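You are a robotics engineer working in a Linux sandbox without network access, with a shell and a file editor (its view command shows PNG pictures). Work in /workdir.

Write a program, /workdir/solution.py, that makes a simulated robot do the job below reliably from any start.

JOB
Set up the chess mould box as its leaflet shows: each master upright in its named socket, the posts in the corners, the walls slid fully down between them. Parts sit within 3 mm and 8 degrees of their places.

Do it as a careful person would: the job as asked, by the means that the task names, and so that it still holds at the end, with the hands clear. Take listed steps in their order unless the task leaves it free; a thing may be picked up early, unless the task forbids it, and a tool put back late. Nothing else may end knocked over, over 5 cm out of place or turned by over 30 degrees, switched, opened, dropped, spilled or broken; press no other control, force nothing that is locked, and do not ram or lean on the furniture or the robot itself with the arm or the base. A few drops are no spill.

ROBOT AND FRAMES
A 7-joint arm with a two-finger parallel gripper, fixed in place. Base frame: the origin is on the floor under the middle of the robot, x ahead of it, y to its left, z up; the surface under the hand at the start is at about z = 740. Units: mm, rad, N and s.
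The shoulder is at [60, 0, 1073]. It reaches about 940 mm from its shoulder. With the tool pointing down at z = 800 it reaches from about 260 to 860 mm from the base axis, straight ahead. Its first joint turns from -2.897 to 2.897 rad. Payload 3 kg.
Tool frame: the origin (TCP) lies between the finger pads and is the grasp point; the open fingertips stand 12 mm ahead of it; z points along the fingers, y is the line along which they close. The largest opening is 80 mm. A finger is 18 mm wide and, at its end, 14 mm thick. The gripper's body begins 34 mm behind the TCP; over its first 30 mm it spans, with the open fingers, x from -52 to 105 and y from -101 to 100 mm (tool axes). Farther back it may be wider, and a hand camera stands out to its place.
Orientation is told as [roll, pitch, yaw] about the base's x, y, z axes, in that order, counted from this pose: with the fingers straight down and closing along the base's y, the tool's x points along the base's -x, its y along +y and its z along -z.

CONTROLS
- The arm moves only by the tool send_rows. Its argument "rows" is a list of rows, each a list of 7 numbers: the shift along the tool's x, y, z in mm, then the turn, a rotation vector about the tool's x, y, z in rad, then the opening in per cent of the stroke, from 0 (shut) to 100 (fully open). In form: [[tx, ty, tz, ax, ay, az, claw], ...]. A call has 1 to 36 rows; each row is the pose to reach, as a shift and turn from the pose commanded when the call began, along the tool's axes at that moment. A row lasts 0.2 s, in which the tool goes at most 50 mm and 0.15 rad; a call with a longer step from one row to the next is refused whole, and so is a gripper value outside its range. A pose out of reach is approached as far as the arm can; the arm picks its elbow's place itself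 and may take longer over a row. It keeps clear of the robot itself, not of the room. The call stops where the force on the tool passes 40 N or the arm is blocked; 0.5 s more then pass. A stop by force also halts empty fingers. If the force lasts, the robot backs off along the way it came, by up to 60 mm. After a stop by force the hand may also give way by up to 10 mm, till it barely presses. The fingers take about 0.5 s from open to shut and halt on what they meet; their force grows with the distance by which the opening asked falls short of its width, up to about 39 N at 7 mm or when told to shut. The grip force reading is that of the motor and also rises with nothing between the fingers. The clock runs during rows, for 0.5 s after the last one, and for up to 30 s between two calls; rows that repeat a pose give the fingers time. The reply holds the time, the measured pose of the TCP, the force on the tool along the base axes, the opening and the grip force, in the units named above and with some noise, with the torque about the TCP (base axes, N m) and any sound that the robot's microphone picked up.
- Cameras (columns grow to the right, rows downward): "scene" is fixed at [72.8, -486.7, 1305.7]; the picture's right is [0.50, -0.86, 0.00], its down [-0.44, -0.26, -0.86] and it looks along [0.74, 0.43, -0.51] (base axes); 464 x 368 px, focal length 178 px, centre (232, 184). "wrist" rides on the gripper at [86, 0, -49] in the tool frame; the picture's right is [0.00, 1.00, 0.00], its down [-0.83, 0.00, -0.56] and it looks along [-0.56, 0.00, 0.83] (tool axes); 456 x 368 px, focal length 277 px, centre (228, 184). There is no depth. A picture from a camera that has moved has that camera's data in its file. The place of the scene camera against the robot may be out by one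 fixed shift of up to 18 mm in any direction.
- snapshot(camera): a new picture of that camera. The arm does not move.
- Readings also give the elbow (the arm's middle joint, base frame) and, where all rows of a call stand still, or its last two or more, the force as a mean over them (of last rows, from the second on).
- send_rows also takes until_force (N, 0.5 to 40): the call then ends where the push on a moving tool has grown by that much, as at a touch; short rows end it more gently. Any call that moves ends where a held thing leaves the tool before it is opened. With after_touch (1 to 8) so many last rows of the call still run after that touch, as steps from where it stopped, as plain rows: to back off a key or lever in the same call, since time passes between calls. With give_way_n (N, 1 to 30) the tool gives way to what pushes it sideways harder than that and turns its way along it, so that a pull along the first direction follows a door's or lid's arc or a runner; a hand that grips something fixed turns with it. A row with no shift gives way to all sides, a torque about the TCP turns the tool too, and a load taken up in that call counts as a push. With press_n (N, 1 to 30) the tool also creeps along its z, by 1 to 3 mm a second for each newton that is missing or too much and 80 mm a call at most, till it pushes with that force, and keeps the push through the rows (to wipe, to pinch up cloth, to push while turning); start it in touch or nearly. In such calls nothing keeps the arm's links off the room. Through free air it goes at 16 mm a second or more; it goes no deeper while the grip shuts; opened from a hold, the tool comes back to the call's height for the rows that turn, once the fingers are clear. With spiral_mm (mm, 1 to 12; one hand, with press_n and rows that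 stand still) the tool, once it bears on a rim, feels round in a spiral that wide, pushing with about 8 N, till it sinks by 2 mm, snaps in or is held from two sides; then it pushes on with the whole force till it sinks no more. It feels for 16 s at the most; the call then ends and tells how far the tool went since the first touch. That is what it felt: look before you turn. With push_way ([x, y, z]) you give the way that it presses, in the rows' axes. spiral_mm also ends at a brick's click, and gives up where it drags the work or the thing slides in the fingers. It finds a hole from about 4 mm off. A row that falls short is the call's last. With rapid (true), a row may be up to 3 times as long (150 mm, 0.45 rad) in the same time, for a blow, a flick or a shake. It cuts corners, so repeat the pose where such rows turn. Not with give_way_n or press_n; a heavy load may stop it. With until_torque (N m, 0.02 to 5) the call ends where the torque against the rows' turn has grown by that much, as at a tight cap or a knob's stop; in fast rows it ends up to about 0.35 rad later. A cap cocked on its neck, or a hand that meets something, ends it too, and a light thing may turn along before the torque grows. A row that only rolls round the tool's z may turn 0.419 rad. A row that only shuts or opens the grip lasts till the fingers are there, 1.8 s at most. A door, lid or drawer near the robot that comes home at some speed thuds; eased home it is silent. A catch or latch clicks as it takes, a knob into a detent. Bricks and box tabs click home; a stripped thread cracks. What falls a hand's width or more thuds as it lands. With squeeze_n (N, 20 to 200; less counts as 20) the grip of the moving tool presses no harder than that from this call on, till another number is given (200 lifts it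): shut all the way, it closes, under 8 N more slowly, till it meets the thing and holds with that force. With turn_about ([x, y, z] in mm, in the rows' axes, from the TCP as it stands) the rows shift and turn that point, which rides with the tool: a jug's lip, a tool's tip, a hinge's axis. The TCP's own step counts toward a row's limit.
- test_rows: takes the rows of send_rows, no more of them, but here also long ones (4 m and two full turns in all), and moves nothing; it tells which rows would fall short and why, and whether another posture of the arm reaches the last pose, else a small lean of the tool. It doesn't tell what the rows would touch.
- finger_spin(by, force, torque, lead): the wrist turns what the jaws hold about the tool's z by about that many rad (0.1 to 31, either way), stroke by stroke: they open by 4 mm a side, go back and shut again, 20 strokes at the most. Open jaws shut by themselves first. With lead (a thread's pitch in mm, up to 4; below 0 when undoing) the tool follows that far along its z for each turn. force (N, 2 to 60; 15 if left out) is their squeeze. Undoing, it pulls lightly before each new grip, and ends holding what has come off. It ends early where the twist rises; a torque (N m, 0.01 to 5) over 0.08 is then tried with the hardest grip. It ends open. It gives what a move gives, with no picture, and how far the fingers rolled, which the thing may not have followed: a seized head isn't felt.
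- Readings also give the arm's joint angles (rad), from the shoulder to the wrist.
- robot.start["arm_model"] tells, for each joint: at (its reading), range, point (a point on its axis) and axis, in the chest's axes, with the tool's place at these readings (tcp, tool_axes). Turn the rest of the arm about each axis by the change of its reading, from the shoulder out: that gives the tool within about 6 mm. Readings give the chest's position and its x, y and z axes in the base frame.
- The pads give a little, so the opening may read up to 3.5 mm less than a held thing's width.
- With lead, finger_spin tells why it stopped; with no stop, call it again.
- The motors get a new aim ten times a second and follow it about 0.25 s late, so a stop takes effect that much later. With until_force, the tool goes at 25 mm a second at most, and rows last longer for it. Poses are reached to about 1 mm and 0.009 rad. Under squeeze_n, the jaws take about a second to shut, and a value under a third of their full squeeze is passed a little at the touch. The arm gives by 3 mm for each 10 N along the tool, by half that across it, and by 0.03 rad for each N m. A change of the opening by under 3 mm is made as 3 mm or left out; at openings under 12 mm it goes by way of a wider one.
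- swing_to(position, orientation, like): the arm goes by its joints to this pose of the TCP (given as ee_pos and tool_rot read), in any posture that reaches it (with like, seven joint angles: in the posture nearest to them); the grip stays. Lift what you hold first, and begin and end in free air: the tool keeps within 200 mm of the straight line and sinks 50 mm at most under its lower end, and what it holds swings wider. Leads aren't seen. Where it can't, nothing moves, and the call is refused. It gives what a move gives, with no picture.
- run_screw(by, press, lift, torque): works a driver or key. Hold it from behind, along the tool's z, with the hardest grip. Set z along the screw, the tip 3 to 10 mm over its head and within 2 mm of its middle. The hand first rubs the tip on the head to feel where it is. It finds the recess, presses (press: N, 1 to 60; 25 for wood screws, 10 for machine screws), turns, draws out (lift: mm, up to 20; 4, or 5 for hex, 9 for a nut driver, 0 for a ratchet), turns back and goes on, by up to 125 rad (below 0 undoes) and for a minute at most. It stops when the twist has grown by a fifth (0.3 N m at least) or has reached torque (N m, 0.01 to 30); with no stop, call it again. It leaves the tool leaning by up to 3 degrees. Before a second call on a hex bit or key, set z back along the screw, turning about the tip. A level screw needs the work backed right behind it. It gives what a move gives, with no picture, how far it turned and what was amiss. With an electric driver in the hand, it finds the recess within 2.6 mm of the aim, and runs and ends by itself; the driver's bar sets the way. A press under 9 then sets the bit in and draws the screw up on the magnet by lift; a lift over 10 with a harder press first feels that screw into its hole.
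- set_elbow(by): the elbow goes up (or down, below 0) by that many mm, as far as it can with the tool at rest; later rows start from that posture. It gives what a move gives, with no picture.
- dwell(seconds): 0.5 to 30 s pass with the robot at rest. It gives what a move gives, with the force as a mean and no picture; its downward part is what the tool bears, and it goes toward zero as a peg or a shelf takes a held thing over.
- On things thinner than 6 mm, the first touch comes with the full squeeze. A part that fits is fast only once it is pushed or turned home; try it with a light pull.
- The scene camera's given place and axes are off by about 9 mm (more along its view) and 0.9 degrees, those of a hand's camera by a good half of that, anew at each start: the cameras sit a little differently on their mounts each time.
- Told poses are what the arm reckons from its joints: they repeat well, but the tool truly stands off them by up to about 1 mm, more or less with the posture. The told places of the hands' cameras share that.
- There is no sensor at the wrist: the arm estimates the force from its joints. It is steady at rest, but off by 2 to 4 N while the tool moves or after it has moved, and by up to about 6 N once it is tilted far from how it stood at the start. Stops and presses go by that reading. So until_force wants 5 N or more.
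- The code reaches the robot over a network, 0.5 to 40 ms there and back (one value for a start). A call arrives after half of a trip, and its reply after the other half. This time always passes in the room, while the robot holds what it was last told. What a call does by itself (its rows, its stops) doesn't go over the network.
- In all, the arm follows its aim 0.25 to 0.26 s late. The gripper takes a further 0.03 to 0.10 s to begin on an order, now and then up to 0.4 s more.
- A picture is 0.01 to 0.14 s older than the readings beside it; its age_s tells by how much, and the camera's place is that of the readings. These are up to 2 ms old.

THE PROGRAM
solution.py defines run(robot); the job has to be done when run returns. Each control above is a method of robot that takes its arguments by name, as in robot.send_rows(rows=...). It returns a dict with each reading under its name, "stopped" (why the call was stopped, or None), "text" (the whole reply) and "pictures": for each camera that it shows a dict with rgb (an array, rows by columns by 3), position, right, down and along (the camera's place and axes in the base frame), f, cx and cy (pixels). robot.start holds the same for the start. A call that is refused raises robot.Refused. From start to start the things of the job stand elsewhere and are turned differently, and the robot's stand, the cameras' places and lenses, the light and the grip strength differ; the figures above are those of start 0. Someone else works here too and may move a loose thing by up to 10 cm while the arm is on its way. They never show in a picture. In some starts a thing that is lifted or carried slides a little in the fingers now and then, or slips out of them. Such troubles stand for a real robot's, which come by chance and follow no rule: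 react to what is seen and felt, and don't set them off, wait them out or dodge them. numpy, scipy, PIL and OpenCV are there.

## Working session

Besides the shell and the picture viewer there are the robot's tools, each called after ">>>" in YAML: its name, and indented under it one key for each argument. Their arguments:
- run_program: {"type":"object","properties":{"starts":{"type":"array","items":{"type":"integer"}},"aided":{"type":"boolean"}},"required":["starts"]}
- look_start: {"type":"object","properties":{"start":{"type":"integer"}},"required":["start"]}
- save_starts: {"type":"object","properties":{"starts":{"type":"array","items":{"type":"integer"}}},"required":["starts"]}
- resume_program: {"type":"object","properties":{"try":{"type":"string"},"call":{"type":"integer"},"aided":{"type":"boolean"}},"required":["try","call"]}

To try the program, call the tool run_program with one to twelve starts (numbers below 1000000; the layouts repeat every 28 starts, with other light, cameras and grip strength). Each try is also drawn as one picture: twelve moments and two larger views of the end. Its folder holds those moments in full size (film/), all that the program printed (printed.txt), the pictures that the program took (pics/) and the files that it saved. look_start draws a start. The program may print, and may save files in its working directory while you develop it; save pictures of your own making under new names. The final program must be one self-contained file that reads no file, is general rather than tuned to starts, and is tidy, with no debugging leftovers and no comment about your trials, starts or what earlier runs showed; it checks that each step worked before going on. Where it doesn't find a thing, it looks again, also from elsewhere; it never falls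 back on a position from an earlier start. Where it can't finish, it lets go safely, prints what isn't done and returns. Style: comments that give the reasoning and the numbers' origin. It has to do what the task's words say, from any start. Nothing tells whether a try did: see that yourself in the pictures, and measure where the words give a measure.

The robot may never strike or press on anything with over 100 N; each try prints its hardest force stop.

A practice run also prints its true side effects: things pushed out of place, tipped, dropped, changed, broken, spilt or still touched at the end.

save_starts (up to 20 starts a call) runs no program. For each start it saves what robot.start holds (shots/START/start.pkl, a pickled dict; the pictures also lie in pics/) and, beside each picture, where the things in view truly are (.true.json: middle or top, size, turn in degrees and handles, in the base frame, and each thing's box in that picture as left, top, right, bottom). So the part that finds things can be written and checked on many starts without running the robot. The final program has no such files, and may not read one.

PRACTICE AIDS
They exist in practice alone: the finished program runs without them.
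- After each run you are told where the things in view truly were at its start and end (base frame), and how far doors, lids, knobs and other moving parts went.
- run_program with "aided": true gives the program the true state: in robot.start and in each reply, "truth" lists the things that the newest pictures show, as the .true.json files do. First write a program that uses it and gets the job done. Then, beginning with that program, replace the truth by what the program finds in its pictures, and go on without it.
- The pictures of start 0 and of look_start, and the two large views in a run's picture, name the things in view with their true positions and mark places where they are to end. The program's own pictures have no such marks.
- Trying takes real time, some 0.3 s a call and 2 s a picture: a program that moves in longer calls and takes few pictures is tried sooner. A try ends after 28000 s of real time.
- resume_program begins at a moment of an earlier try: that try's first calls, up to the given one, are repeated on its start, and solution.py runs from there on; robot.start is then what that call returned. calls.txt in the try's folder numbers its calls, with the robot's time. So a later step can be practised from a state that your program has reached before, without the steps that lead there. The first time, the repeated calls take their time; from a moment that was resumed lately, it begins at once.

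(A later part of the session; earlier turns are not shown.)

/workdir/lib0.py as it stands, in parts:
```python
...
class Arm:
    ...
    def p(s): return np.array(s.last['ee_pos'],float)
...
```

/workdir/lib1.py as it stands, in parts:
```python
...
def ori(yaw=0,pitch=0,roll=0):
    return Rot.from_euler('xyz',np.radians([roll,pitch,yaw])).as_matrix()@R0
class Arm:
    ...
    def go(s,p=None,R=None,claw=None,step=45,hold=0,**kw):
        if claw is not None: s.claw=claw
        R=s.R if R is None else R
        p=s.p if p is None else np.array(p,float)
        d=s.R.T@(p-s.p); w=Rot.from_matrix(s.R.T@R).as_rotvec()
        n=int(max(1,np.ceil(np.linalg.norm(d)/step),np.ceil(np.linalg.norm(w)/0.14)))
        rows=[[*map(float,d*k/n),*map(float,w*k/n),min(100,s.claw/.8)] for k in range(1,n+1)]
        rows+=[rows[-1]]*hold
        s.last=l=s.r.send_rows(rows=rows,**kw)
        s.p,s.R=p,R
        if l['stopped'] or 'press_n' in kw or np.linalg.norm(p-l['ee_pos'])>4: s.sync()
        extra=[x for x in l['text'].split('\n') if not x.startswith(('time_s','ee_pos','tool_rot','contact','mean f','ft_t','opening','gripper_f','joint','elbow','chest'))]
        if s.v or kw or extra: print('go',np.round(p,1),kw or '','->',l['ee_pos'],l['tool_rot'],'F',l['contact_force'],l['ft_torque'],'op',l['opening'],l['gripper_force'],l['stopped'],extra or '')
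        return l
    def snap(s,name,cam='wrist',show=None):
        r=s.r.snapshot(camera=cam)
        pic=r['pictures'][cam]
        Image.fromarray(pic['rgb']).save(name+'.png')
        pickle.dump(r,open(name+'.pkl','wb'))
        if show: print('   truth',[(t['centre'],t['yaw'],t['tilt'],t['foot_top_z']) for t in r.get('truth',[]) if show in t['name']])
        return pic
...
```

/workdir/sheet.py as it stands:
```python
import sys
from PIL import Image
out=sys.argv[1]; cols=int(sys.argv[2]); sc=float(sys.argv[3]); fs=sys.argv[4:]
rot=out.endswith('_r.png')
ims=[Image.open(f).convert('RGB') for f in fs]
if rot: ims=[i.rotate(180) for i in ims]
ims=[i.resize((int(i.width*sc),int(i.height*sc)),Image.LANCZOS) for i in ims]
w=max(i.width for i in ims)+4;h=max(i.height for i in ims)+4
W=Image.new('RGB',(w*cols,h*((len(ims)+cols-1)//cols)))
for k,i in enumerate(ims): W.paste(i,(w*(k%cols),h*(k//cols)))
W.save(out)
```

>>> run_program:
  starts: [0]
  aided: true

```text
start 0: the program ran to its end; ended at 98 s after 108 calls; force stops 0; side effects: none; picture: runs/007_start0/film.png
truly, at the start (base frame, mm): blue bishop master middle [660.0, 90.0, 775.0], turned -90.0 degrees; white king master middle [660.0, 155.0, 782.0], turned -90.0 degrees; red queen master middle [660.0, 25.0, 779.0], turned -90.0 degrees; green rook master middle [602.0, 84.0, 771.0], turned 21.0 degrees; grey pawn master middle [585.0, 25.0, 768.0], turned -90.0 degrees; yellow knight master middle [585.0, 155.0, 774.0], turned -90.0 degrees; slotted corner post middle [745.0, 15.0, 793.0], turned -90.0 degrees; slotted corner post middle [745.0, 70.0, 793.0], turned -90.0 degrees; slotted corner post middle [745.0, 125.0, 793.0], turned -90.0 degrees; slotted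 corner post middle [745.0, 180.0, 793.0], turned -90.0 degrees; long mould wall middle [660.0, -460.0, 788.0], turned 0.0 degrees; long mould wall middle [660.0, -405.0, 788.0], turned 0.0 degrees; short mould wall middle [660.0, -350.0, 788.0], turned 0.0 degrees; short mould wall middle [660.0, -295.0, 788.0], turned 0.0 degrees
truly, at the end (base frame, mm): blue bishop master middle [660.0, 90.0, 775.0], turned -90.0 degrees; white king master middle [660.0, 155.0, 782.0], turned -90.0 degrees; red queen master middle [682.0, -180.0, 790.0], turned -90.0 degrees; green rook master middle [602.0, 84.0, 771.0], turned 21.0 degrees; yellow knight master middle [585.0, 155.0, 774.0], turned -90.0 degrees; slotted corner post middle [715.0, -52.0, 797.0], turned -90.0 degrees; slotted corner post middle [745.0, 70.0, 793.0], turned -90.0 degrees; slotted corner post middle [745.0, 125.0, 793.0], turned -90.0 degrees; slotted corner post middle [745.0, 180.0, 793.0], turned -90.0 degrees; long mould wall middle [660.0, -460.0, 788.0], turned 0.0 degrees; long mould wall middle [660.0, -405.0, 788.0], turned 0.0 degrees; short mould wall middle [660.0, -350.0, 788.0], turned 0.0 degrees; short mould wall middle [660.0, -295.0, 788.0], turned 0.0 degrees; mould base middle [660.0, -134.0, 757.0], turned -90.0 degrees; chess mould parts board middle [685.0, -135.0, 750.0], turned -90.0 degrees; chess mould leaflet middle [969.0, -209.0, 873.0], turned -90.0 degrees
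: the force on the tool changed by as much as was asked; the commanded pose now lies on the row's line, as far along as the tool got ["stopped in row 10: the force on the tool changed by as much as was asked; the commanded pose now lies on the row's line, as far along as the tool got"]
go [715.7 -51.9 829.5]  -> [715.7, -52.0, 829.5] [0.002, -0.002, 0.0] F [1.0, -0.2, 1.9] [-0.07, 0.14, -0.03] op 20.0 39.3 None 
offset (0, 2) [715.7, -50.6, 844.9]
go [715.8 -50.6 825.3] {'until_force': 8} -> [716.0, -50.6, 841.4] [0.002, -0.002, 0.0] F [1.0, -1.1, 0.4] [0.19, 0.19, 0.0] op 20.0 39.2 stopped in row 6: the force on the tool changed by as much as was asked; the commanded pose now lies on the row's line, as far along as the tool got ["stopped in row 6: the force on the tool changed by as much as was asked; the commanded pose now lies on the row's line, as far along as the tool got"]
go [716.  -50.6 841.4]  -> [716.0, -50.6, 841.4] [0.002, -0.004, 0.0] F [1.2, -1.3, 0.2] [0.2, 0.17, -0.01] op 20.0 38.4 None 
offset (3, 0) [718.3, -52.4, 845.7]
go [718.8 -52.6 825.3] {'until_force': 8} -> [718.7, -52.4, 841.7] [0.002, -0.004, 0.0] F [-0.8, 2.0, 0.4] [-0.12, -0.15, 0.06] op 20.0 38.9 stopped in row 6: the force on the tool changed by as much as was asked; the commanded pose now lies on the row's line, as far along as the tool got ["stopped in row 6: the force on the tool changed by as much as was asked; the commanded pose now lies on the row's line, as far along as the tool got"]
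go [718.7 -52.4 841.7]  -> [718.7, -52.4, 841.7] [0.002, -0.004, 0.0] F [-0.4, 2.0, -0.1] [-0.13, -0.16, 0.05] op 20.0 38.6 None 
go [718.3 -51.6 842.3] {'press_n': 12, 'spiral_mm': 4} -> [716.2, -51.2, 829.6] [-0.011, 0.002, 0.002] F [-0.5, 1.4, 1.9] [-0.11, 0.03, 0.05] op 20.0 38.6 stopped in row 21: it sank and bears again, or is held from two sides; the commanded pose is now the measured one ['the tool went since the first touch: [-2.2, 0.5, -12.0]', 'stopped in row 21: it sank and bears again, or is held from two sides; the commanded pose is now the measured one']
   truth [([716.0, -52.0, 797.0], -90.0, 1, [753.0, 841.0]), ([745.0, 70.0, 793.0], -90.0, 0, [749.0, 837.0]), ([745.0, 125.0, 793.0], -90.0, 0, [749.0, 837.0]), ([745.0, 180.0, 793.0], -90.0, 0, [749.0, 837.0])]
   truth [([715.0, -52.0, 797.0], -90.0, 0, [753.0, 841.0]), ([745.0, 70.0, 793.0], -90.0, 0, [749.0, 837.0]), ([745.0, 125.0, 793.0], -90.0, 0, [749.0, 837.0]), ([745.0, 180.0, 793.0], -90.0, 0, [749.0, 837.0])]
```

```bash
cd /workdir && cut -c1-420 $(ls -d runs/*/ | tail -1)printed.txt
```

```text
go [659.8  25.4 796.3]  -> [659.6, 24.8, 796.1] [0.0, 0.0, 0.001] F [-0.3, 0.1, 0.1] [0.05, -0.02, -0.05] op 18.9 39.3 None 
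   truth [([660.0, 25.0, 883.0], -90.0, 0, [853.0, 913.0])]
offset (0, 0) [681.1, -180.7, 816.0]
go [ 681.8 -180.6  796.3] {'until_force': 8} -> [681.8, -180.9, 807.3] [0.0, 0.0, 0.001] F [0.0, 0.6, 2.9] [0.0, 0.01, 0.13] op 18.9 38.8 stopped in row 8: the force on the tool changed by as much as was asked; the commanded pose now lies on the row's line, as far along as the tool got ["stopped in row 8: the force on the tool changed by as much as was asked; the commanded pose now lies on the row's line, as far alon
   truth [([682.0, -181.0, 790.0], -90.0, 0, [760.0, 820.0])]
go [ 681.8 -180.9  807.3]  -> [681.9, -180.9, 807.3] [0.0, 0.0, 0.001] F [0.2, 0.5, 2.0] [-0.03, 0.04, 0.13] op 18.9 39.1 None 
offset (0.7, 0) [681.8, -181.0, 815.7]
go [ 682.5 -180.6  796.3] {'until_force': 8} -> [682.6, -180.6, 807.4] [0.0, 0.0, 0.001] F [-0.6, -0.3, 1.7] [0.03, -0.02, 0.04] op 18.9 39.5 stopped in row 8: the force on the tool changed by as much as was asked; the commanded pose now lies on the row's line, as far along as the tool got ["stopped in row 8: the force on the tool changed by as much as was asked; the commanded pose now lies on the row's line, as far 
   truth [([683.0, -181.0, 790.0], -90.0, 0, [760.0, 820.0])]
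go [ 682.6 -180.6  807.4]  -> [682.6, -180.6, 807.4] [0.0, 0.0, 0.001] F [-0.5, -0.2, 1.1] [0.0, -0.02, 0.04] op 18.9 38.9 None 
offset (1.4, 0) [682.3, -180.4, 816.4]
go [ 683.2 -180.6  796.3] {'until_force': 8} -> [682.9, -180.3, 811.3] [0.0, 0.0, 0.001] F [0.5, 0.4, 1.4] [-0.02, 0.06, 0.0] op 18.9 39.1 stopped in row 5: the force on the tool changed by as much as was asked; the commanded pose now lies on the row's line, as far along as the tool got ["stopped in row 5: the force on the tool changed by as much as was asked; the commanded pose now lies on the row's line, as far alo
   truth [([683.0, -181.0, 794.0], -90.0, 0, [764.0, 824.0])]
go [ 682.9 -180.3  811.3]  -> [683.0, -180.3, 811.4] [0.0, 0.0, 0.001] F [0.9, 0.3, 0.8] [-0.02, 0.07, -0.02] op 18.9 38.8 None 
offset (2.1, 0) [684.1, -180.7, 816.2]
go [ 683.9 -180.6  796.3] {'until_force': 8} -> [684.6, -180.8, 812.3] [0.0, 0.0, 0.001] F [-1.2, 0.2, 1.8] [0.01, -0.12, 0.03] op 18.9 39.4 stopped in row 5: the force on the tool changed by as much as was asked; the commanded pose now lies on the row's line, as far along as the tool got ["stopped in row 5: the force on the tool changed by as much as was asked; the commanded pose now lies on the row's line, as far a
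   truth [([685.0, -181.0, 795.0], -90.0, 0, [765.0, 825.0])]
go [ 684.6 -180.8  812.3]  -> [684.6, -180.8, 812.3] [0.0, 0.0, 0.001] F [-1.1, 0.1, 1.5] [0.01, -0.13, 0.03] op 18.9 39.6 None 
offset (0, 1) [681.1, -180.1, 815.9]
go [ 681.8 -179.6  796.3] {'until_force': 8} -> [681.7, -180.1, 807.2] [0.0, 0.0, 0.001] F [1.7, -1.2, 1.9] [-0.03, 0.05, 0.08] op 18.9 38.8 stopped in row 8: the force on the tool changed by as much as was asked; the commanded pose now lies on the row's line, as far along as the tool got ["stopped in row 8: the force on the tool changed by as much as was asked; the commanded pose now lies on the row's line, as far a
   truth [([682.0, -180.0, 790.0], -90.0, 0, [760.0, 820.0])]
go [ 681.7 -180.1  807.2]  -> [681.6, -180.0, 807.3] [-0.003, -0.002, 0.002] F [2.9, -3.0, 1.1] [-0.08, 0.0, 0.09] op 18.9 38.8 None 
offset (0, 2) [681.1, -177.7, 816.2]
go [ 681.8 -178.6  796.3] {'until_force': 8} -> [681.7, -177.8, 812.3] [0.0, 0.0, 0.002] F [-0.5, 0.8, 0.5] [-0.03, -0.03, 0.08] op 18.9 39.3 stopped in row 6: the force on the tool changed by as much as was asked; the commanded pose now lies on the row's line, as far along as the tool got ["stopped in row 6: the force on the tool changed by as much as was asked; the commanded pose now lies on the row's line, as far 
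   truth [([682.0, -178.0, 795.0], -90.0, 0, [765.0, 825.0])]
go [ 681.7 -177.8  812.3]  -> [681.6, -177.8, 812.3] [0.0, 0.0, 0.002] F [-0.4, 0.8, 0.3] [-0.04, 0.0, 0.08] op 18.9 38.9 None 
offset (3, 0) [684.3, -180.2, 816.1]
go [ 684.8 -180.6  796.3] {'until_force': 8} -> [684.9, -181.0, 812.2] [0.0, 0.0, 0.002] F [-1.2, 0.0, 0.8] [-0.04, -0.19, 0.01] op 18.9 39.5 stopped in row 6: the force on the tool changed by as much as was asked; the commanded pose now lies on the row's line, as far along as the tool got ["stopped in row 6: the force on the tool changed by as much as was asked; the commanded pose now lies on the row's line, as far 
   truth [([685.0, -181.0, 795.0], -90.0, 0, [765.0, 825.0])]
go [ 684.9 -181.   812.2]  -> [684.9, -181.0, 812.2] [0.0, 0.0, 0.002] F [-1.2, 0.0, 0.6] [-0.03, -0.22, 0.01] op 18.9 38.6 None 
go [ 684.3 -179.6  813.3] {'press_n': 12, 'spiral_mm': 4} -> [682.0, -180.0, 806.9] [0.0, 0.002, 0.002] F [0.6, -0.1, 1.0] [-0.05, -0.06, 0.11] op 18.9 39.4 stopped in row 21: it sank and bears again, or is held from two sides; the commanded pose is now the measured one ['the tool went since the first touch: [-2.2, -0.2, -5.0]', 'stopped in row 21: it sank and bears again, or is held from two sides; the commanded pos
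   truth [([682.0, -180.0, 790.0], -90.0, 0, [760.0, 820.0])]
   truth [([682.0, -180.0, 790.0], -90.0, 0, [760.0, 820.0])]
go [744.8  15.4 825.3]  -> [745.0, 15.4, 825.7] [0.002, -0.002, 0.0] F [-0.5, 0.7, -0.6] [-0.12, 0.1, -0.03] op 20.0 38.9 None 
   truth [([745.0, 15.0, 868.0], -90.0, 0, [824.0, 912.0]), ([745.0, 70.0, 793.0], -90.0, 0, [749.0, 837.0]), ([745.0, 125.0, 793.0], -90.0, 0, [749.0, 837.0]), ([745.0, 180.0, 793.0], -90.0, 0, [749.0, 837.0])]
offset (0, 0) [715.9, -52.8, 845.5]
go [715.8 -52.6 825.3] {'until_force': 8} -> [716.0, -52.7, 840.6] [0.002, -0.002, 0.0] F [-0.5, 1.2, 1.6] [-0.11, 0.14, 0.09] op 20.0 38.4 stopped in row 6: the force on the tool changed by as much as was asked; the commanded pose now lies on the row's line, as far along as the tool got ["stopped in row 6: the force on the tool changed by as much as was asked; the commanded pose now lies on the row's line, as far al
go [716.  -52.7 840.6]  -> [715.9, -52.7, 840.6] [0.002, -0.002, 0.0] F [-0.1, 1.3, 0.8] [-0.09, 0.11, 0.1] op 20.0 38.7 None 
offset (0.7, 0) [716.7, -52.3, 845.0]
go [716.5 -52.6 825.3] {'until_force': 8} -> [716.4, -52.5, 840.7] [0.002, -0.002, 0.0] F [-0.7, 1.1, 0.3] [-0.15, 0.06, 0.05] op 20.0 38.6 stopped in row 5: the force on the tool changed by as much as was asked; the commanded pose now lies on the row's line, as far along as the tool got ["stopped in row 5: the force on the tool changed by as much as was asked; the commanded pose now lies on the row's line, as far al
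go [716.4 -52.5 840.7]  -> [716.4, -52.5, 840.7] [0.002, -0.002, 0.0] F [-0.4, 1.2, -0.3] [-0.14, 0.07, 0.05] op 20.0 39.1 None 
offset (1.4, 0) [717.1, -52.6, 845.3]
go [717.2 -52.6 825.3] {'until_force': 8} -> [716.5, -52.6, 841.0] [0.002, -0.002, 0.0] F [0.2, 0.0, 1.3] [0.07, 0.25, 0.01] op 20.0 39.3 stopped in row 6: the force on the tool changed by as much as was asked; the commanded pose now lies on the row's line, as far along as the tool got ["stopped in row 6: the force on the tool changed by as much as was asked; the commanded pose now lies on the row's line, as far alon
go [716.5 -52.6 841. ]  -> [716.5, -52.6, 841.0] [0.002, -0.002, 0.0] F [0.3, 0.1, 0.7] [0.06, 0.25, 0.0] op 20.0 39.2 None 
offset (2.1, 0) [718.5, -52.2, 844.9]
go [717.9 -52.6 825.3] {'until_force': 8} -> [718.9, -52.3, 841.7] [0.002, -0.004, 0.0] F [-1.3, 0.2, -0.4] [-0.07, -0.14, 0.09] op 20.0 39.1 stopped in row 6: the force on the tool changed by as much as was asked; the commanded pose now lies on the row's line, as far along as the tool got ["stopped in row 6: the force on the tool changed by as much as was asked; the commanded pose now lies on the row's line, as far 
go [718.9 -52.3 841.7]  -> [718.9, -52.3, 841.7] [0.002, -0.004, 0.0] F [-1.0, 0.4, -0.7] [-0.07, -0.14, 0.09] op 20.0 39.1 None 
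offset (0, 1) [716.1, -51.7, 844.7]
go [715.8 -51.6 825.3] {'until_force': 8} -> [715.7, -51.9, 829.5] [0.002, -0.002, 0.0] F [0.8, -0.4, 2.6] [-0.06, 0.17, -0.03] op 20.0 38.9 stopped in row 10: the force on the tool changed by as much as was asked; the commanded pose now lies on the row's line, as far along as the tool got ["stopped in row 10: the force on the tool changed by as much as was asked; the commanded pose now lies on the row's line, as far
go [715.7 -51.9 829.5]  -> [715.7, -52.0, 829.5] [0.002, -0.002, 0.0] F [1.0, -0.2, 1.9] [-0.07, 0.14, -0.03] op 20.0 39.3 None 
offset (0, 2) [715.7, -50.6, 844.9]
go [715.8 -50.6 825.3] {'until_force': 8} -> [716.0, -50.6, 841.4] [0.002, -0.002, 0.0] F [1.0, -1.1, 0.4] [0.19, 0.19, 0.0] op 20.0 39.2 stopped in row 6: the force on the tool changed by as much as was asked; the commanded pose now lies on the row's line, as far along as the tool got ["stopped in row 6: the force on the tool changed by as much as was asked; the commanded pose now lies on the row's line, as far alon
go [716.  -50.6 841.4]  -> [716.0, -50.6, 841.4] [0.002, -0.004, 0.0] F [1.2, -1.3, 0.2] [0.2, 0.17, -0.01] op 20.0 38.4 None 
offset (3, 0) [718.3, -52.4, 845.7]
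go [718.8 -52.6 825.3] {'until_force': 8} -> [718.7, -52.4, 841.7] [0.002, -0.004, 0.0] F [-0.8, 2.0, 0.4] [-0.12, -0.15, 0.06] op 20.0 38.9 stopped in row 6: the force on the tool changed by as much as was asked; the commanded pose now lies on the row's line, as far along as the tool got ["stopped in row 6: the force on the tool changed by as much as was asked; the commanded pose now lies on the row's line, as far a
go [718.7 -52.4 841.7]  -> [718.7, -52.4, 841.7] [0.002, -0.004, 0.0] F [-0.4, 2.0, -0.1] [-0.13, -0.16, 0.05] op 20.0 38.6 None 
go [718.3 -51.6 842.3] {'press_n': 12, 'spiral_mm': 4} -> [716.2, -51.2, 829.6] [-0.011, 0.002, 0.002] F [-0.5, 1.4, 1.9] [-0.11, 0.03, 0.05] op 20.0 38.6 stopped in row 21: it sank and bears again, or is held from two sides; the commanded pose is now the measured one ['the tool went since the first touch: [-2.2, 0.5, -12.0]', 'stopped in row 21: it sank and bears again, or is held from two sides; the commanded pose 
   truth [([716.0, -52.0, 797.0], -90.0, 1, [753.0, 841.0]), ([745.0, 70.0, 793.0], -90.0, 0, [749.0, 837.0]), ([745.0, 125.0, 793.0], -90.0, 0, [749.0, 837.0]), ([745.0, 180.0, 793.0], -90.0, 0, [749.0, 837.0])]
   truth [([715.0, -52.0, 797.0], -90.0, 0, [753.0, 841.0]), ([745.0, 70.0, 793.0], -90.0, 0, [749.0, 837.0]), ([745.0, 125.0, 793.0], -90.0, 0, [749.0, 837.0]), ([745.0, 180.0, 793.0], -90.0, 0, [749.0, 837.0])]
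```

```bash
cd /workdir && D=runs/007_start0; python3 sheet.py v/a_r.png 3 1.3 $D/queen_held.png $D/queen_over.png $D/queen_end.png $D/post_held.png $D/post_over.png $D/post_end.png
```

```text
(no output)
```

View /workdir/v/a_r.png

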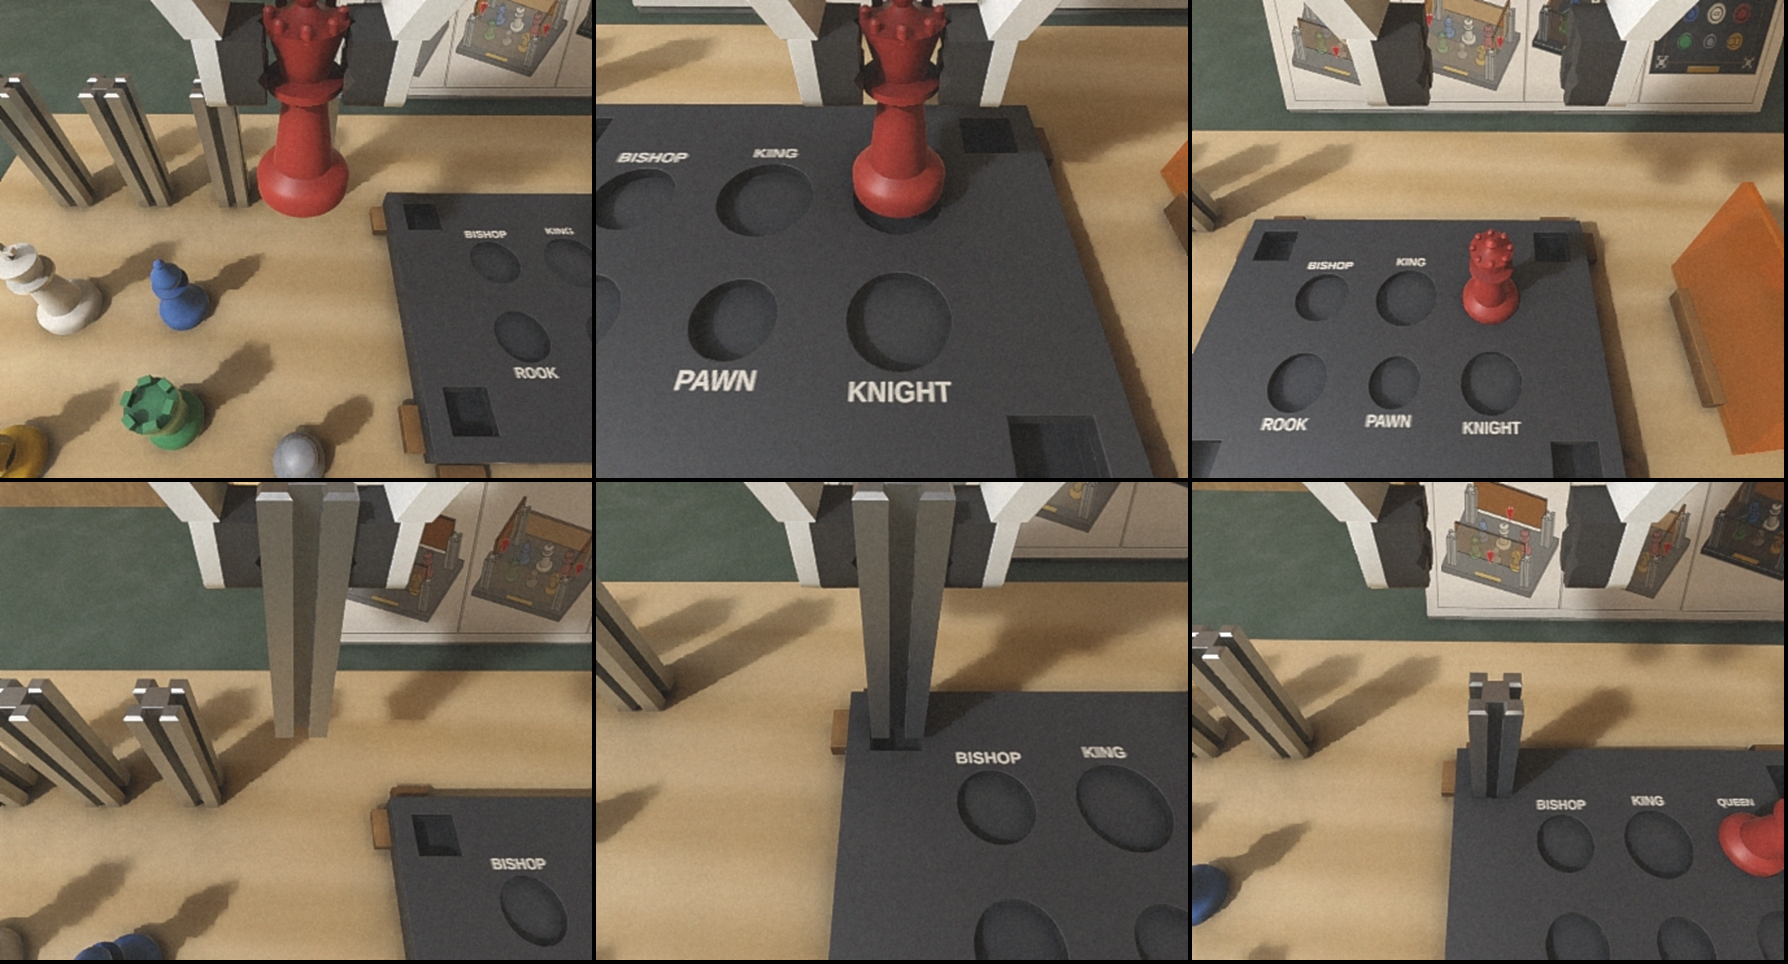

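```bash
cd /workdir && python3 - <<'E'
s=open('lib1.py').read()
i=s.index("        extra=["); j=s.index("        return l")
s=s[:i]+"""        extra=[x[:70] for x in l['text'].split('\\n') if not x.startswith(('time_s','ee_pos','tool_rot','contact','mean f','ft_t','opening','gripper_f','joint','elbow','chest','stopped'))]
        st=l['stopped'] if l['stopped'] and 'as much as was asked' not in l['stopped'] else ''
        if s.v or extra or st: print('  go',np.round(p,1),kw or '','->',l['ee_pos'],'F',l['contact_force'],'op',l['opening'],st[:90],extra or '')
"""+s[j:]
open('lib1.py','w').write(s)
E
cat > aided.py <<'E'
def run(robot):
    a=Arm(robot); a.v=False
    def truth(cam='wrist'): 
        r=robot.snapshot(camera=cam); return r['truth']
    T=robot.start['truth']
    ws=[t for t in T if 'wall' in t['name']]; psi=ws[0]['yaw']; Rb=Rot.from_euler('z',psi,degrees=True).as_matrix()
    O=np.mean([t['centre'] for t in ws],0)+Rb@[0,242.5,0]; O[2]=0
    W=lambda x,y,z: O+Rb@[x,y,z]
    def find(name,near):
        c=[t for t in truth() if name in t['name']]
        return min(c,key=lambda t:np.linalg.norm(np.array(t['centre'])-near)) if c else None
    def inhand(name,tag):
        t=find(name,a.p)
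        if t is None: print('   ',tag,'unseen',a.last['opening']); return
        d=a.R.T@(np.array(t['centre'])-a.last['ee_pos']); print('   ',tag,d.round(0),t['tilt'],t['yaw'],'op',a.last['opening'],end=';'); return t
    a.go([*a.p[:2],1000],ori(psi))
    def place(name,Tg,depth):
        a.go(Tg+[0,0,depth+4],hold=2); 
        t=inhand(name,'over')
        a.go(Tg+[0,0,-4],step=3,until_force=8)
        left=a.last['ee_pos'][2]-Tg[2]; print(' left %.1f'%left)
        if left>2.5:
            a.go(hold=30,press_n=10,spiral_mm=3,push_way=[float(v) for v in a.R.T@[0,0,-1]])
            print('    spiral left %.1f'%(a.last['ee_pos'][2]-Tg[2]))
    for name,home,h,sock in [('queen',(0,160),47,(22,-46)),('king',(0,290),48,(22,0)),('bishop',(0,225),36,(22,46)),('knight',(-75,290),38,(-22,-46)),('pawn',(-75,160),35,(-22,0)),('rook',(-75,225),39,(-22,46))]+[('post',(85,150+55*i),76,s) for i,s in enumerate([(56,-82),(56,82),(-56,-82),(-56,82)])]:
        a.go(W(*home,890),ori(psi),claw=44,hold=1)
        t=find(name,W(*home,780)); P=np.array([*t['centre'][:2],749+h]); print(name,(Rb.T@(P-O)).round(),t['yaw']-psi+90)
        dy=0
        if name=='knight': dy=(t['yaw']-psi+90+180)%360-180
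        gy=(dy+90+90)%180-90 if name=='knight' else 0
        a.go([*P[:2],890],ori(psi+gy),hold=1); a.go(P,hold=1)
        t2=find(name,P)
        if t2 and np.linalg.norm(np.array(t2['centre'][:2])-P[:2])>2: print('  MOVED',t2); return
        a.go(claw=0,hold=3); inhand(name,'grip')
        Z=845+h
        a.go([*P[:2],Z],hold=1); inhand(name,'lift')
        Tg=W(*sock,(753 if name=='post' else 760)+h)
        a.go([*Tg[:2],Z],ori(psi+(gy-dy+180)%360-180),hold=1); inhand(name,'carry')
        if a.last['opening']<3: print('LOST'); a.snap('lost'); a.snap('lost_s','scene'); return
        place(name,Tg,12 if name=='post' else 5)
        a.go(claw=a.last['opening']+10,hold=2); a.go([*a.p[:2],890])
        t=find(name,Tg); print('    end',(Rb.T@(t['centre']-Tg)).round(1)[:2],t['foot_top_z'],t['tilt'],t['yaw'])
    for name,y,slot,turn in [('long',-270,(56,0),-90),('long',-325,(-56,0),-90),('short',-160,(0,-82),0),('short',-215,(0,82),0)]:
        for th,s in [(0,30 if name=='long' else 0),(10,30),(15,35),(20,40),(22,50),(26,50)]:
            R=ori(psi,-th); P=W(-s,y,820); f=P-207*R[:,2]
            if np.hypot(f[0]-60,f[1])-88*np.cos(np.radians(th))<700: break
        print(name,th,s)
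        a.go([*a.p[:2],930]); a.go(P+[0,0,60],R,claw=30,hold=1); a.go(P,hold=1); a.v=True; a.go(claw=0,hold=3); a.v=False; inhand(name,'grip')
        a.snap(name+str(-y)+'_grip')
        a.go(P+[0,0,20]); a.go(P+[0,0,110]-15*(P-[60,0,820])/800,hold=1); inhand(name,'lift')
        Rt=Rot.from_euler('z',psi+turn,degrees=True).as_matrix()
        Tg=W(*slot,836)+Rt@[-s,0,0]
        a.go([*Tg[:2],935],ori(psi+turn,-th),hold=1); inhand(name,'carry'); a.snap(name+str(-y)+'_carry')
        if a.last['opening']<3: print('LOST'); a.snap('lost'); a.snap('lost_s','scene'); return
        place(name,Tg,76); a.snap(name+str(-y)+'_in')
        a.go(claw=16,hold=2); a.go([*a.p[:2],930])
        t=find(name,Tg); print('    end',(Rb.T@(t['centre']-W(*slot,0))).round(1)[:2],t['foot_top_z'],t['tilt'],t['yaw'])
    a.go(W(-30,0,960),ori(psi),claw=80,hold=1); a.snap('final')
E
cat lib1.py aided.py > solution.py
```

```text
(no output)
```

>>> run_program:
  starts: [0]
  aided: true

```text
start 0: the program ran to its end; ended at 238 s after 250 calls; force stops 0; side effects: none; picture: runs/008_start0/film.png
truly, at the start (base frame, mm): blue bishop master middle [660.0, 90.0, 775.0], turned -90.0 degrees; white king master middle [660.0, 155.0, 782.0], turned -90.0 degrees; red queen master middle [660.0, 25.0, 779.0], turned -90.0 degrees; green rook master middle [602.0, 84.0, 771.0], turned 21.0 degrees; grey pawn master middle [585.0, 25.0, 768.0], turned -90.0 degrees; yellow knight master middle [585.0, 155.0, 774.0], turned -90.0 degrees; slotted corner post middle [745.0, 15.0, 793.0], turned -90.0 degrees; slotted corner post middle [745.0, 70.0, 793.0], turned -90.0 degrees; slotted corner post middle [745.0, 125.0, 793.0], turned -90.0 degrees; slotted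 corner post middle [745.0, 180.0, 793.0], turned -90.0 degrees; long mould wall middle [660.0, -460.0, 788.0], turned 0.0 degrees; long mould wall middle [660.0, -405.0, 788.0], turned 0.0 degrees; short mould wall middle [660.0, -350.0, 788.0], turned 0.0 degrees; short mould wall middle [660.0, -295.0, 788.0], turned 0.0 degrees
truly, at the end (base frame, mm): blue bishop master middle [683.0, -89.0, 786.0], turned -90.0 degrees; white king master middle [683.0, -135.0, 793.0], turned -90.0 degrees; red queen master middle [683.0, -181.0, 790.0], turned -90.0 degrees; green rook master middle [639.0, -89.0, 782.0], turned 21.0 degrees; grey pawn master middle [639.0, -135.0, 779.0], turned -90.0 degrees; yellow knight master middle [639.0, -181.0, 785.0], turned -90.0 degrees; slotted corner post middle [716.0, -217.0, 797.0], turned -90.0 degrees; slotted corner post middle [716.0, -53.0, 797.0], turned -90.0 degrees; slotted corner post middle [604.0, -217.0, 797.0], turned -90.0 degrees; slotted corner post middle [604.0, -53.0, 797.0], turned -90.0 degrees; long mould wall middle [603.0, -135.0, 804.0], turned -90.0 degrees; long mould wall middle [716.0, -135.0, 804.0], turned -90.0 degrees; short mould wall middle [660.0, -53.0, 804.0], turned 0.0 degrees; short mould wall middle [660.0, -218.0, 804.0], turned 0.0 degrees; mould base middle [660.0, -135.0, 757.0], turned -90.0 degrees; chess mould parts board middle [685.0, -135.0, 750.0], turned -90.0 degrees
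0.2
    end [1. 0.] [760.0, 805.0] 0 21.0
post [ 85. 150. 825.] 0.0
    grip [-1.  0. 32.] 0 -90.0 op 20.0;    lift [-1. -0. 32.] 0 -90.0 op 20.0;    carry [-1.  1. 31.] 0 -90.0 op 20.0;    over [-2.  0. 31.] 0 -90.0 op 20.0; left -0.6
    end [0. 0.] [753.0, 841.0] 0 -90.0
post [ 85. 205. 825.] 0.0
    grip [-0.  0. 32.] 0 -90.0 op 20.0;    lift [ 0.  0. 32.] 0 -90.0 op 20.0;    carry [-0. -0. 31.] 0 -90.0 op 20.0;    over [-1.  0. 31.] 0 -90.0 op 20.0; left 10.9
  go [716.3 -53.1 839.9] {'press_n': 10, 'spiral_mm': 3, 'push_way': [-0.0019999986666669333, 0.001999994666670933, 0.9999960000053334]} -> [715.9, -53.3, 828.5] F [0.8, 0.5, 1.4] op 20.0 stopped in row 14: it sank and bears again, or is held from two sides; the commanded pose  ['the tool went since the first touch: [-0.2, 0.0, -11.2]']
    spiral left -0.5
    end [0. 0.] [753.0, 841.0] 0 -90.0
post [ 85. 260. 825.] 0.0
    grip [ 0. -0. 31.] 0 -90.0 op 20.0;    lift [ 0.  0. 31.] 0 -90.0 op 20.0;    carry [-0.  0. 32.] 0 -90.0 op 20.0;    over [ 0.  0. 31.] 0 -90.0 op 20.0; left -0.9
    end [0. 0.] [753.0, 841.0] 0 -90.0
post [ 85. 315. 825.] 0.0
    grip [-1. -0. 31.] 0 -90.0 op 20.0;    lift [-1.  0. 31.] 0 -90.0 op 20.0;    carry [-1. -0. 31.] 0 -90.0 op 20.0;    over [-0. -0. 31.] 0 -90.0 op 20.0; left -1.1
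    end [0. 0.] [753.0, 841.0] 0 -90.0
long 0 30
  go [ 630. -405.  820.]  -> [629.5, -404.8, 820.6] F [1.1, -0.4, -0.1] op 4.4  
    grip [-30.  -0.  33.] 0 0.0 op 4.4;    lift [-30.   0.  33.] 0 0.0 op 4.4;    carry [-30.   0.  32.] 0 -90.0 op 4.4;    over [-30.  -0.  33.] 0 -90.0 op 4.4; left 0.7
    end [0. 0.] [765.0, 843.0] 0 -90.0
long 0 30
  go [ 630. -460.  820.]  -> [630.2, -460.5, 820.5] F [1.4, 0.3, 1.5] op 4.4  
    grip [-30.   0.  32.] 0 0.0 op 4.4;    lift [-30.  -0.  32.] 0 0.0 op 4.4;    carry [-29.   0.  33.] 0 -90.0 op 4.4;    over [-29.   0.  33.] 0 -90.0 op 4.4; left 0.6
    end [-1.  0.] [765.0, 843.0] 0 -90.0
short 0 0
  go [ 660. -295.  820.]  -> [659.2, -295.3, 820.5] F [1.4, 1.9, 0.8] op 4.8  
    grip [-1.  0. 32.] 0 0.0 op 4.8;    lift [-1. -0. 33.] 0 0.0 op 4.8;    carry [-1.  0. 32.] 0 0.0 op 4.8;    over [-1.  0. 32.] 0 0.0 op 4.8; left 0.6
    end [ 0. -1.] [765.0, 843.0] 0 0.0
short 0 0
  go [ 660. -350.  820.]  -> [659.9, -349.4, 819.9] F [1.1, 2.2, 1.9] op 4.8  
    grip [-0.  0. 32.] 0 0.0 op 4.8;    lift [-0. -1. 32.] 0 0.0 op 4.8;    carry [-1.  0. 32.] 0 0.0 op 4.8;    over [ 0. -0. 31.] 0 0.0 op 4.8; left 0.1
    end [0. 0.] [765.0, 843.0] 0 0.0
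```

```bash
cd /workdir && cut -c1-260 $(ls -d runs/*/ | tail -1)printed.txt | head -48
```

```text
queen [  0. 160. 796.] 0.0
    grip [-0.  0. 17.] 0 -90.0 op 18.9;    lift [-1.  0. 17.] 0 -90.0 op 18.9;    carry [-0. -1. 17.] 0 -90.0 op 18.9;    over [-1. -0. 17.] 0 -90.0 op 18.9; left -0.1
    end [0. 0.] [760.0, 820.0] 0 -90.0
king [  0. 290. 797.] 0.0
    grip [ 0.  0. 14.] 1 -90.0 op 19.6;    lift [ 1. -0. 14.] 1 -90.0 op 19.6;    carry [ 1. -0. 14.] 1 -90.0 op 19.6;    over [ 0. -0. 14.] 1 -90.0 op 19.6; left -0.2
    end [0. 0.] [760.0, 827.0] 0 -90.0
bishop [  0. 225. 785.] 0.0
    grip [-2. -0.  9.] 0 -90.0 op 16.3;    lift [-1. -0.  9.] 0 -90.0 op 16.3;    carry [-2. -0.  9.] 0 -90.0 op 16.3;    over [-1. -0. 10.] 0 -90.0 op 16.3; left 0.2
    end [1. 0.] [760.0, 813.0] 0 -90.0
knight [-75. 290. 787.] 0.0
    grip [ 0.  0. 13.] 0 -90.0 op 10.0;    lift [ 1.  0. 13.] 0 -90.0 op 10.0;    carry [-0.  0. 12.] 0 -90.0 op 10.0;    over [ 1. -0. 12.] 0 -90.0 op 10.0; left -0.1
    end [0. 0.] [760.0, 810.0] 0 -90.0
pawn [-75. 160. 784.] 0.0
    grip [-1.  0. 15.] 0 -90.0 op 14.4;    lift [-1.  0. 16.] 0 -90.0 op 14.4;    carry [-1.  0. 16.] 0 -90.0 op 14.4;    over [-1.  0. 16.] 0 -90.0 op 14.4; left -0.2
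    end [1. 0.] [760.0, 799.0] 0 -90.0
rook [-58. 219. 788.] 111.0
    grip [-1.  0. 16.] 0 21.0 op 20.7;    lift [-1.  0. 16.] 0 21.0 op 20.7;    carry [-1.  0. 16.] 0 21.0 op 20.7;    over [-0.  0. 16.] 0 21.0 op 20.7; left -0.2
    end [1. 0.] [760.0, 805.0] 0 21.0
post [ 85. 150. 825.] 0.0
    grip [-1.  0. 32.] 0 -90.0 op 20.0;    lift [-1. -0. 32.] 0 -90.0 op 20.0;    carry [-1.  1. 31.] 0 -90.0 op 20.0;    over [-2.  0. 31.] 0 -90.0 op 20.0; left -0.6
    end [0. 0.] [753.0, 841.0] 0 -90.0
post [ 85. 205. 825.] 0.0
    grip [-0.  0. 32.] 0 -90.0 op 20.0;    lift [ 0.  0. 32.] 0 -90.0 op 20.0;    carry [-0. -0. 31.] 0 -90.0 op 20.0;    over [-1.  0. 31.] 0 -90.0 op 20.0; left 10.9
  go [716.3 -53.1 839.9] {'press_n': 10, 'spiral_mm': 3, 'push_way': [-0.0019999986666669333, 0.001999994666670933, 0.9999960000053334]} -> [715.9, -53.3, 828.5] F [0.8, 0.5, 1.4] op 20.0 stopped in row 14: it sank and bears again, or is held from two sides; t
    spiral left -0.5
    end [0. 0.] [753.0, 841.0] 0 -90.0
post [ 85. 260. 825.] 0.0
    grip [ 0. -0. 31.] 0 -90.0 op 20.0;    lift [ 0.  0. 31.] 0 -90.0 op 20.0;    carry [-0.  0. 32.] 0 -90.0 op 20.0;    over [ 0.  0. 31.] 0 -90.0 op 20.0; left -0.9
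    end [0. 0.] [753.0, 841.0] 0 -90.0
post [ 85. 315. 825.] 0.0
    grip [-1. -0. 31.] 0 -90.0 op 20.0;    lift [-1.  0. 31.] 0 -90.0 op 20.0;    carry [-1. -0. 31.] 0 -90.0 op 20.0;    over [-0. -0. 31.] 0 -90.0 op 20.0; left -1.1
    end [0. 0.] [753.0, 841.0] 0 -90.0
long 0 30
  go [ 630. -405.  820.]  -> [629.5, -404.8, 820.6] F [1.1, -0.4, -0.1] op 4.4  
    grip [-30.  -0.  33.] 0 0.0 op 4.4;    lift [-30.   0.  33.] 0 0.0 op 4.4;    carry [-30.   0.  32.] 0 -90.0 op 4.4;    over [-30.  -0.  33.] 0 -90.0 op 4.4; left 0.7
    end [0. 0.] [765.0, 843.0] 0 -90.0
long 0 30
  go [ 630. -460.  820.]  -> [630.2, -460.5, 820.5] F [1.4, 0.3, 1.5] op 4.4  
    grip [-30.   0.  32.] 0 0.0 op 4.4;    lift [-30.  -0.  32.] 0 0.0 op 4.4;    carry [-29.   0.  33.] 0 -90.0 op 4.4;    over [-29.   0.  33.] 0 -90.0 op 4.4; left 0.6
    end [-1.  0.] [765.0, 843.0] 0 -90.0
short 0 0
  go [ 660. -295.  820.]  -> [659.2, -295.3, 820.5] F [1.4, 1.9, 0.8] op 4.8  
    grip [-1.  0. 32.] 0 0.0 op 4.8;    lift [-1. -0. 33.] 0 0.0 op 4.8;    carry [-1.  0. 32.] 0 0.0 op 4.8;    over [-1.  0. 32.] 0 0.0 op 4.8; left 0.6
    end [ 0. -1.] [765.0, 843.0] 0 0.0
short 0 0
  go [ 660. -350.  820.]  -> [659.9, -349.4, 819.9] F [1.1, 2.2, 1.9] op 4.8  
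    grip [-0.  0. 32.] 0 0.0 op 4.8;    lift [-0. -1. 32.] 0 0.0 op 4.8;    carry [-1.  0. 32.] 0 0.0 op 4.8;    over [ 0. -0. 31.] 0 0.0 op 4.8; left 0.1
    end [0. 0.] [765.0, 843.0] 0 0.0
```

```bash
cd /workdir && python3 - <<'E'
s=open('aided.py').read()
s=s.replace("print('  MOVED',t2); return","print('  MOVED',t2); a.go([*P[:2],890]); P=np.array([*t2['centre'][:2],749+h]); a.go([*P[:2],890],hold=1); a.go(P,hold=1)")
s=s.replace("print('LOST'); a.snap('lost'); a.snap('lost_s','scene'); return","print('LOST'); a.snap('lost'+name); a.snap('lost_s'+name,'scene',show=name); continue")
s=s.replace("        a.go(W(*home,890),ori(psi),claw=44,hold=1)\n","        a.go(W(*home,max(890,a.p[2])),ori(psi),claw=44); a.go(W(*home,890),hold=1)\n")
s=s.replace("t=find(name,Tg); print(","t=find(name,Tg); t and print(")
s='''
import builtins
_log=open('log.txt','w')
def print(*a,**k): builtins.print(*a,**k,file=_log,flush=True)
'''+s
open('aided.py','w').write(s)
E
cat lib1.py aided.py > solution.py
```

```text
(no output)
```

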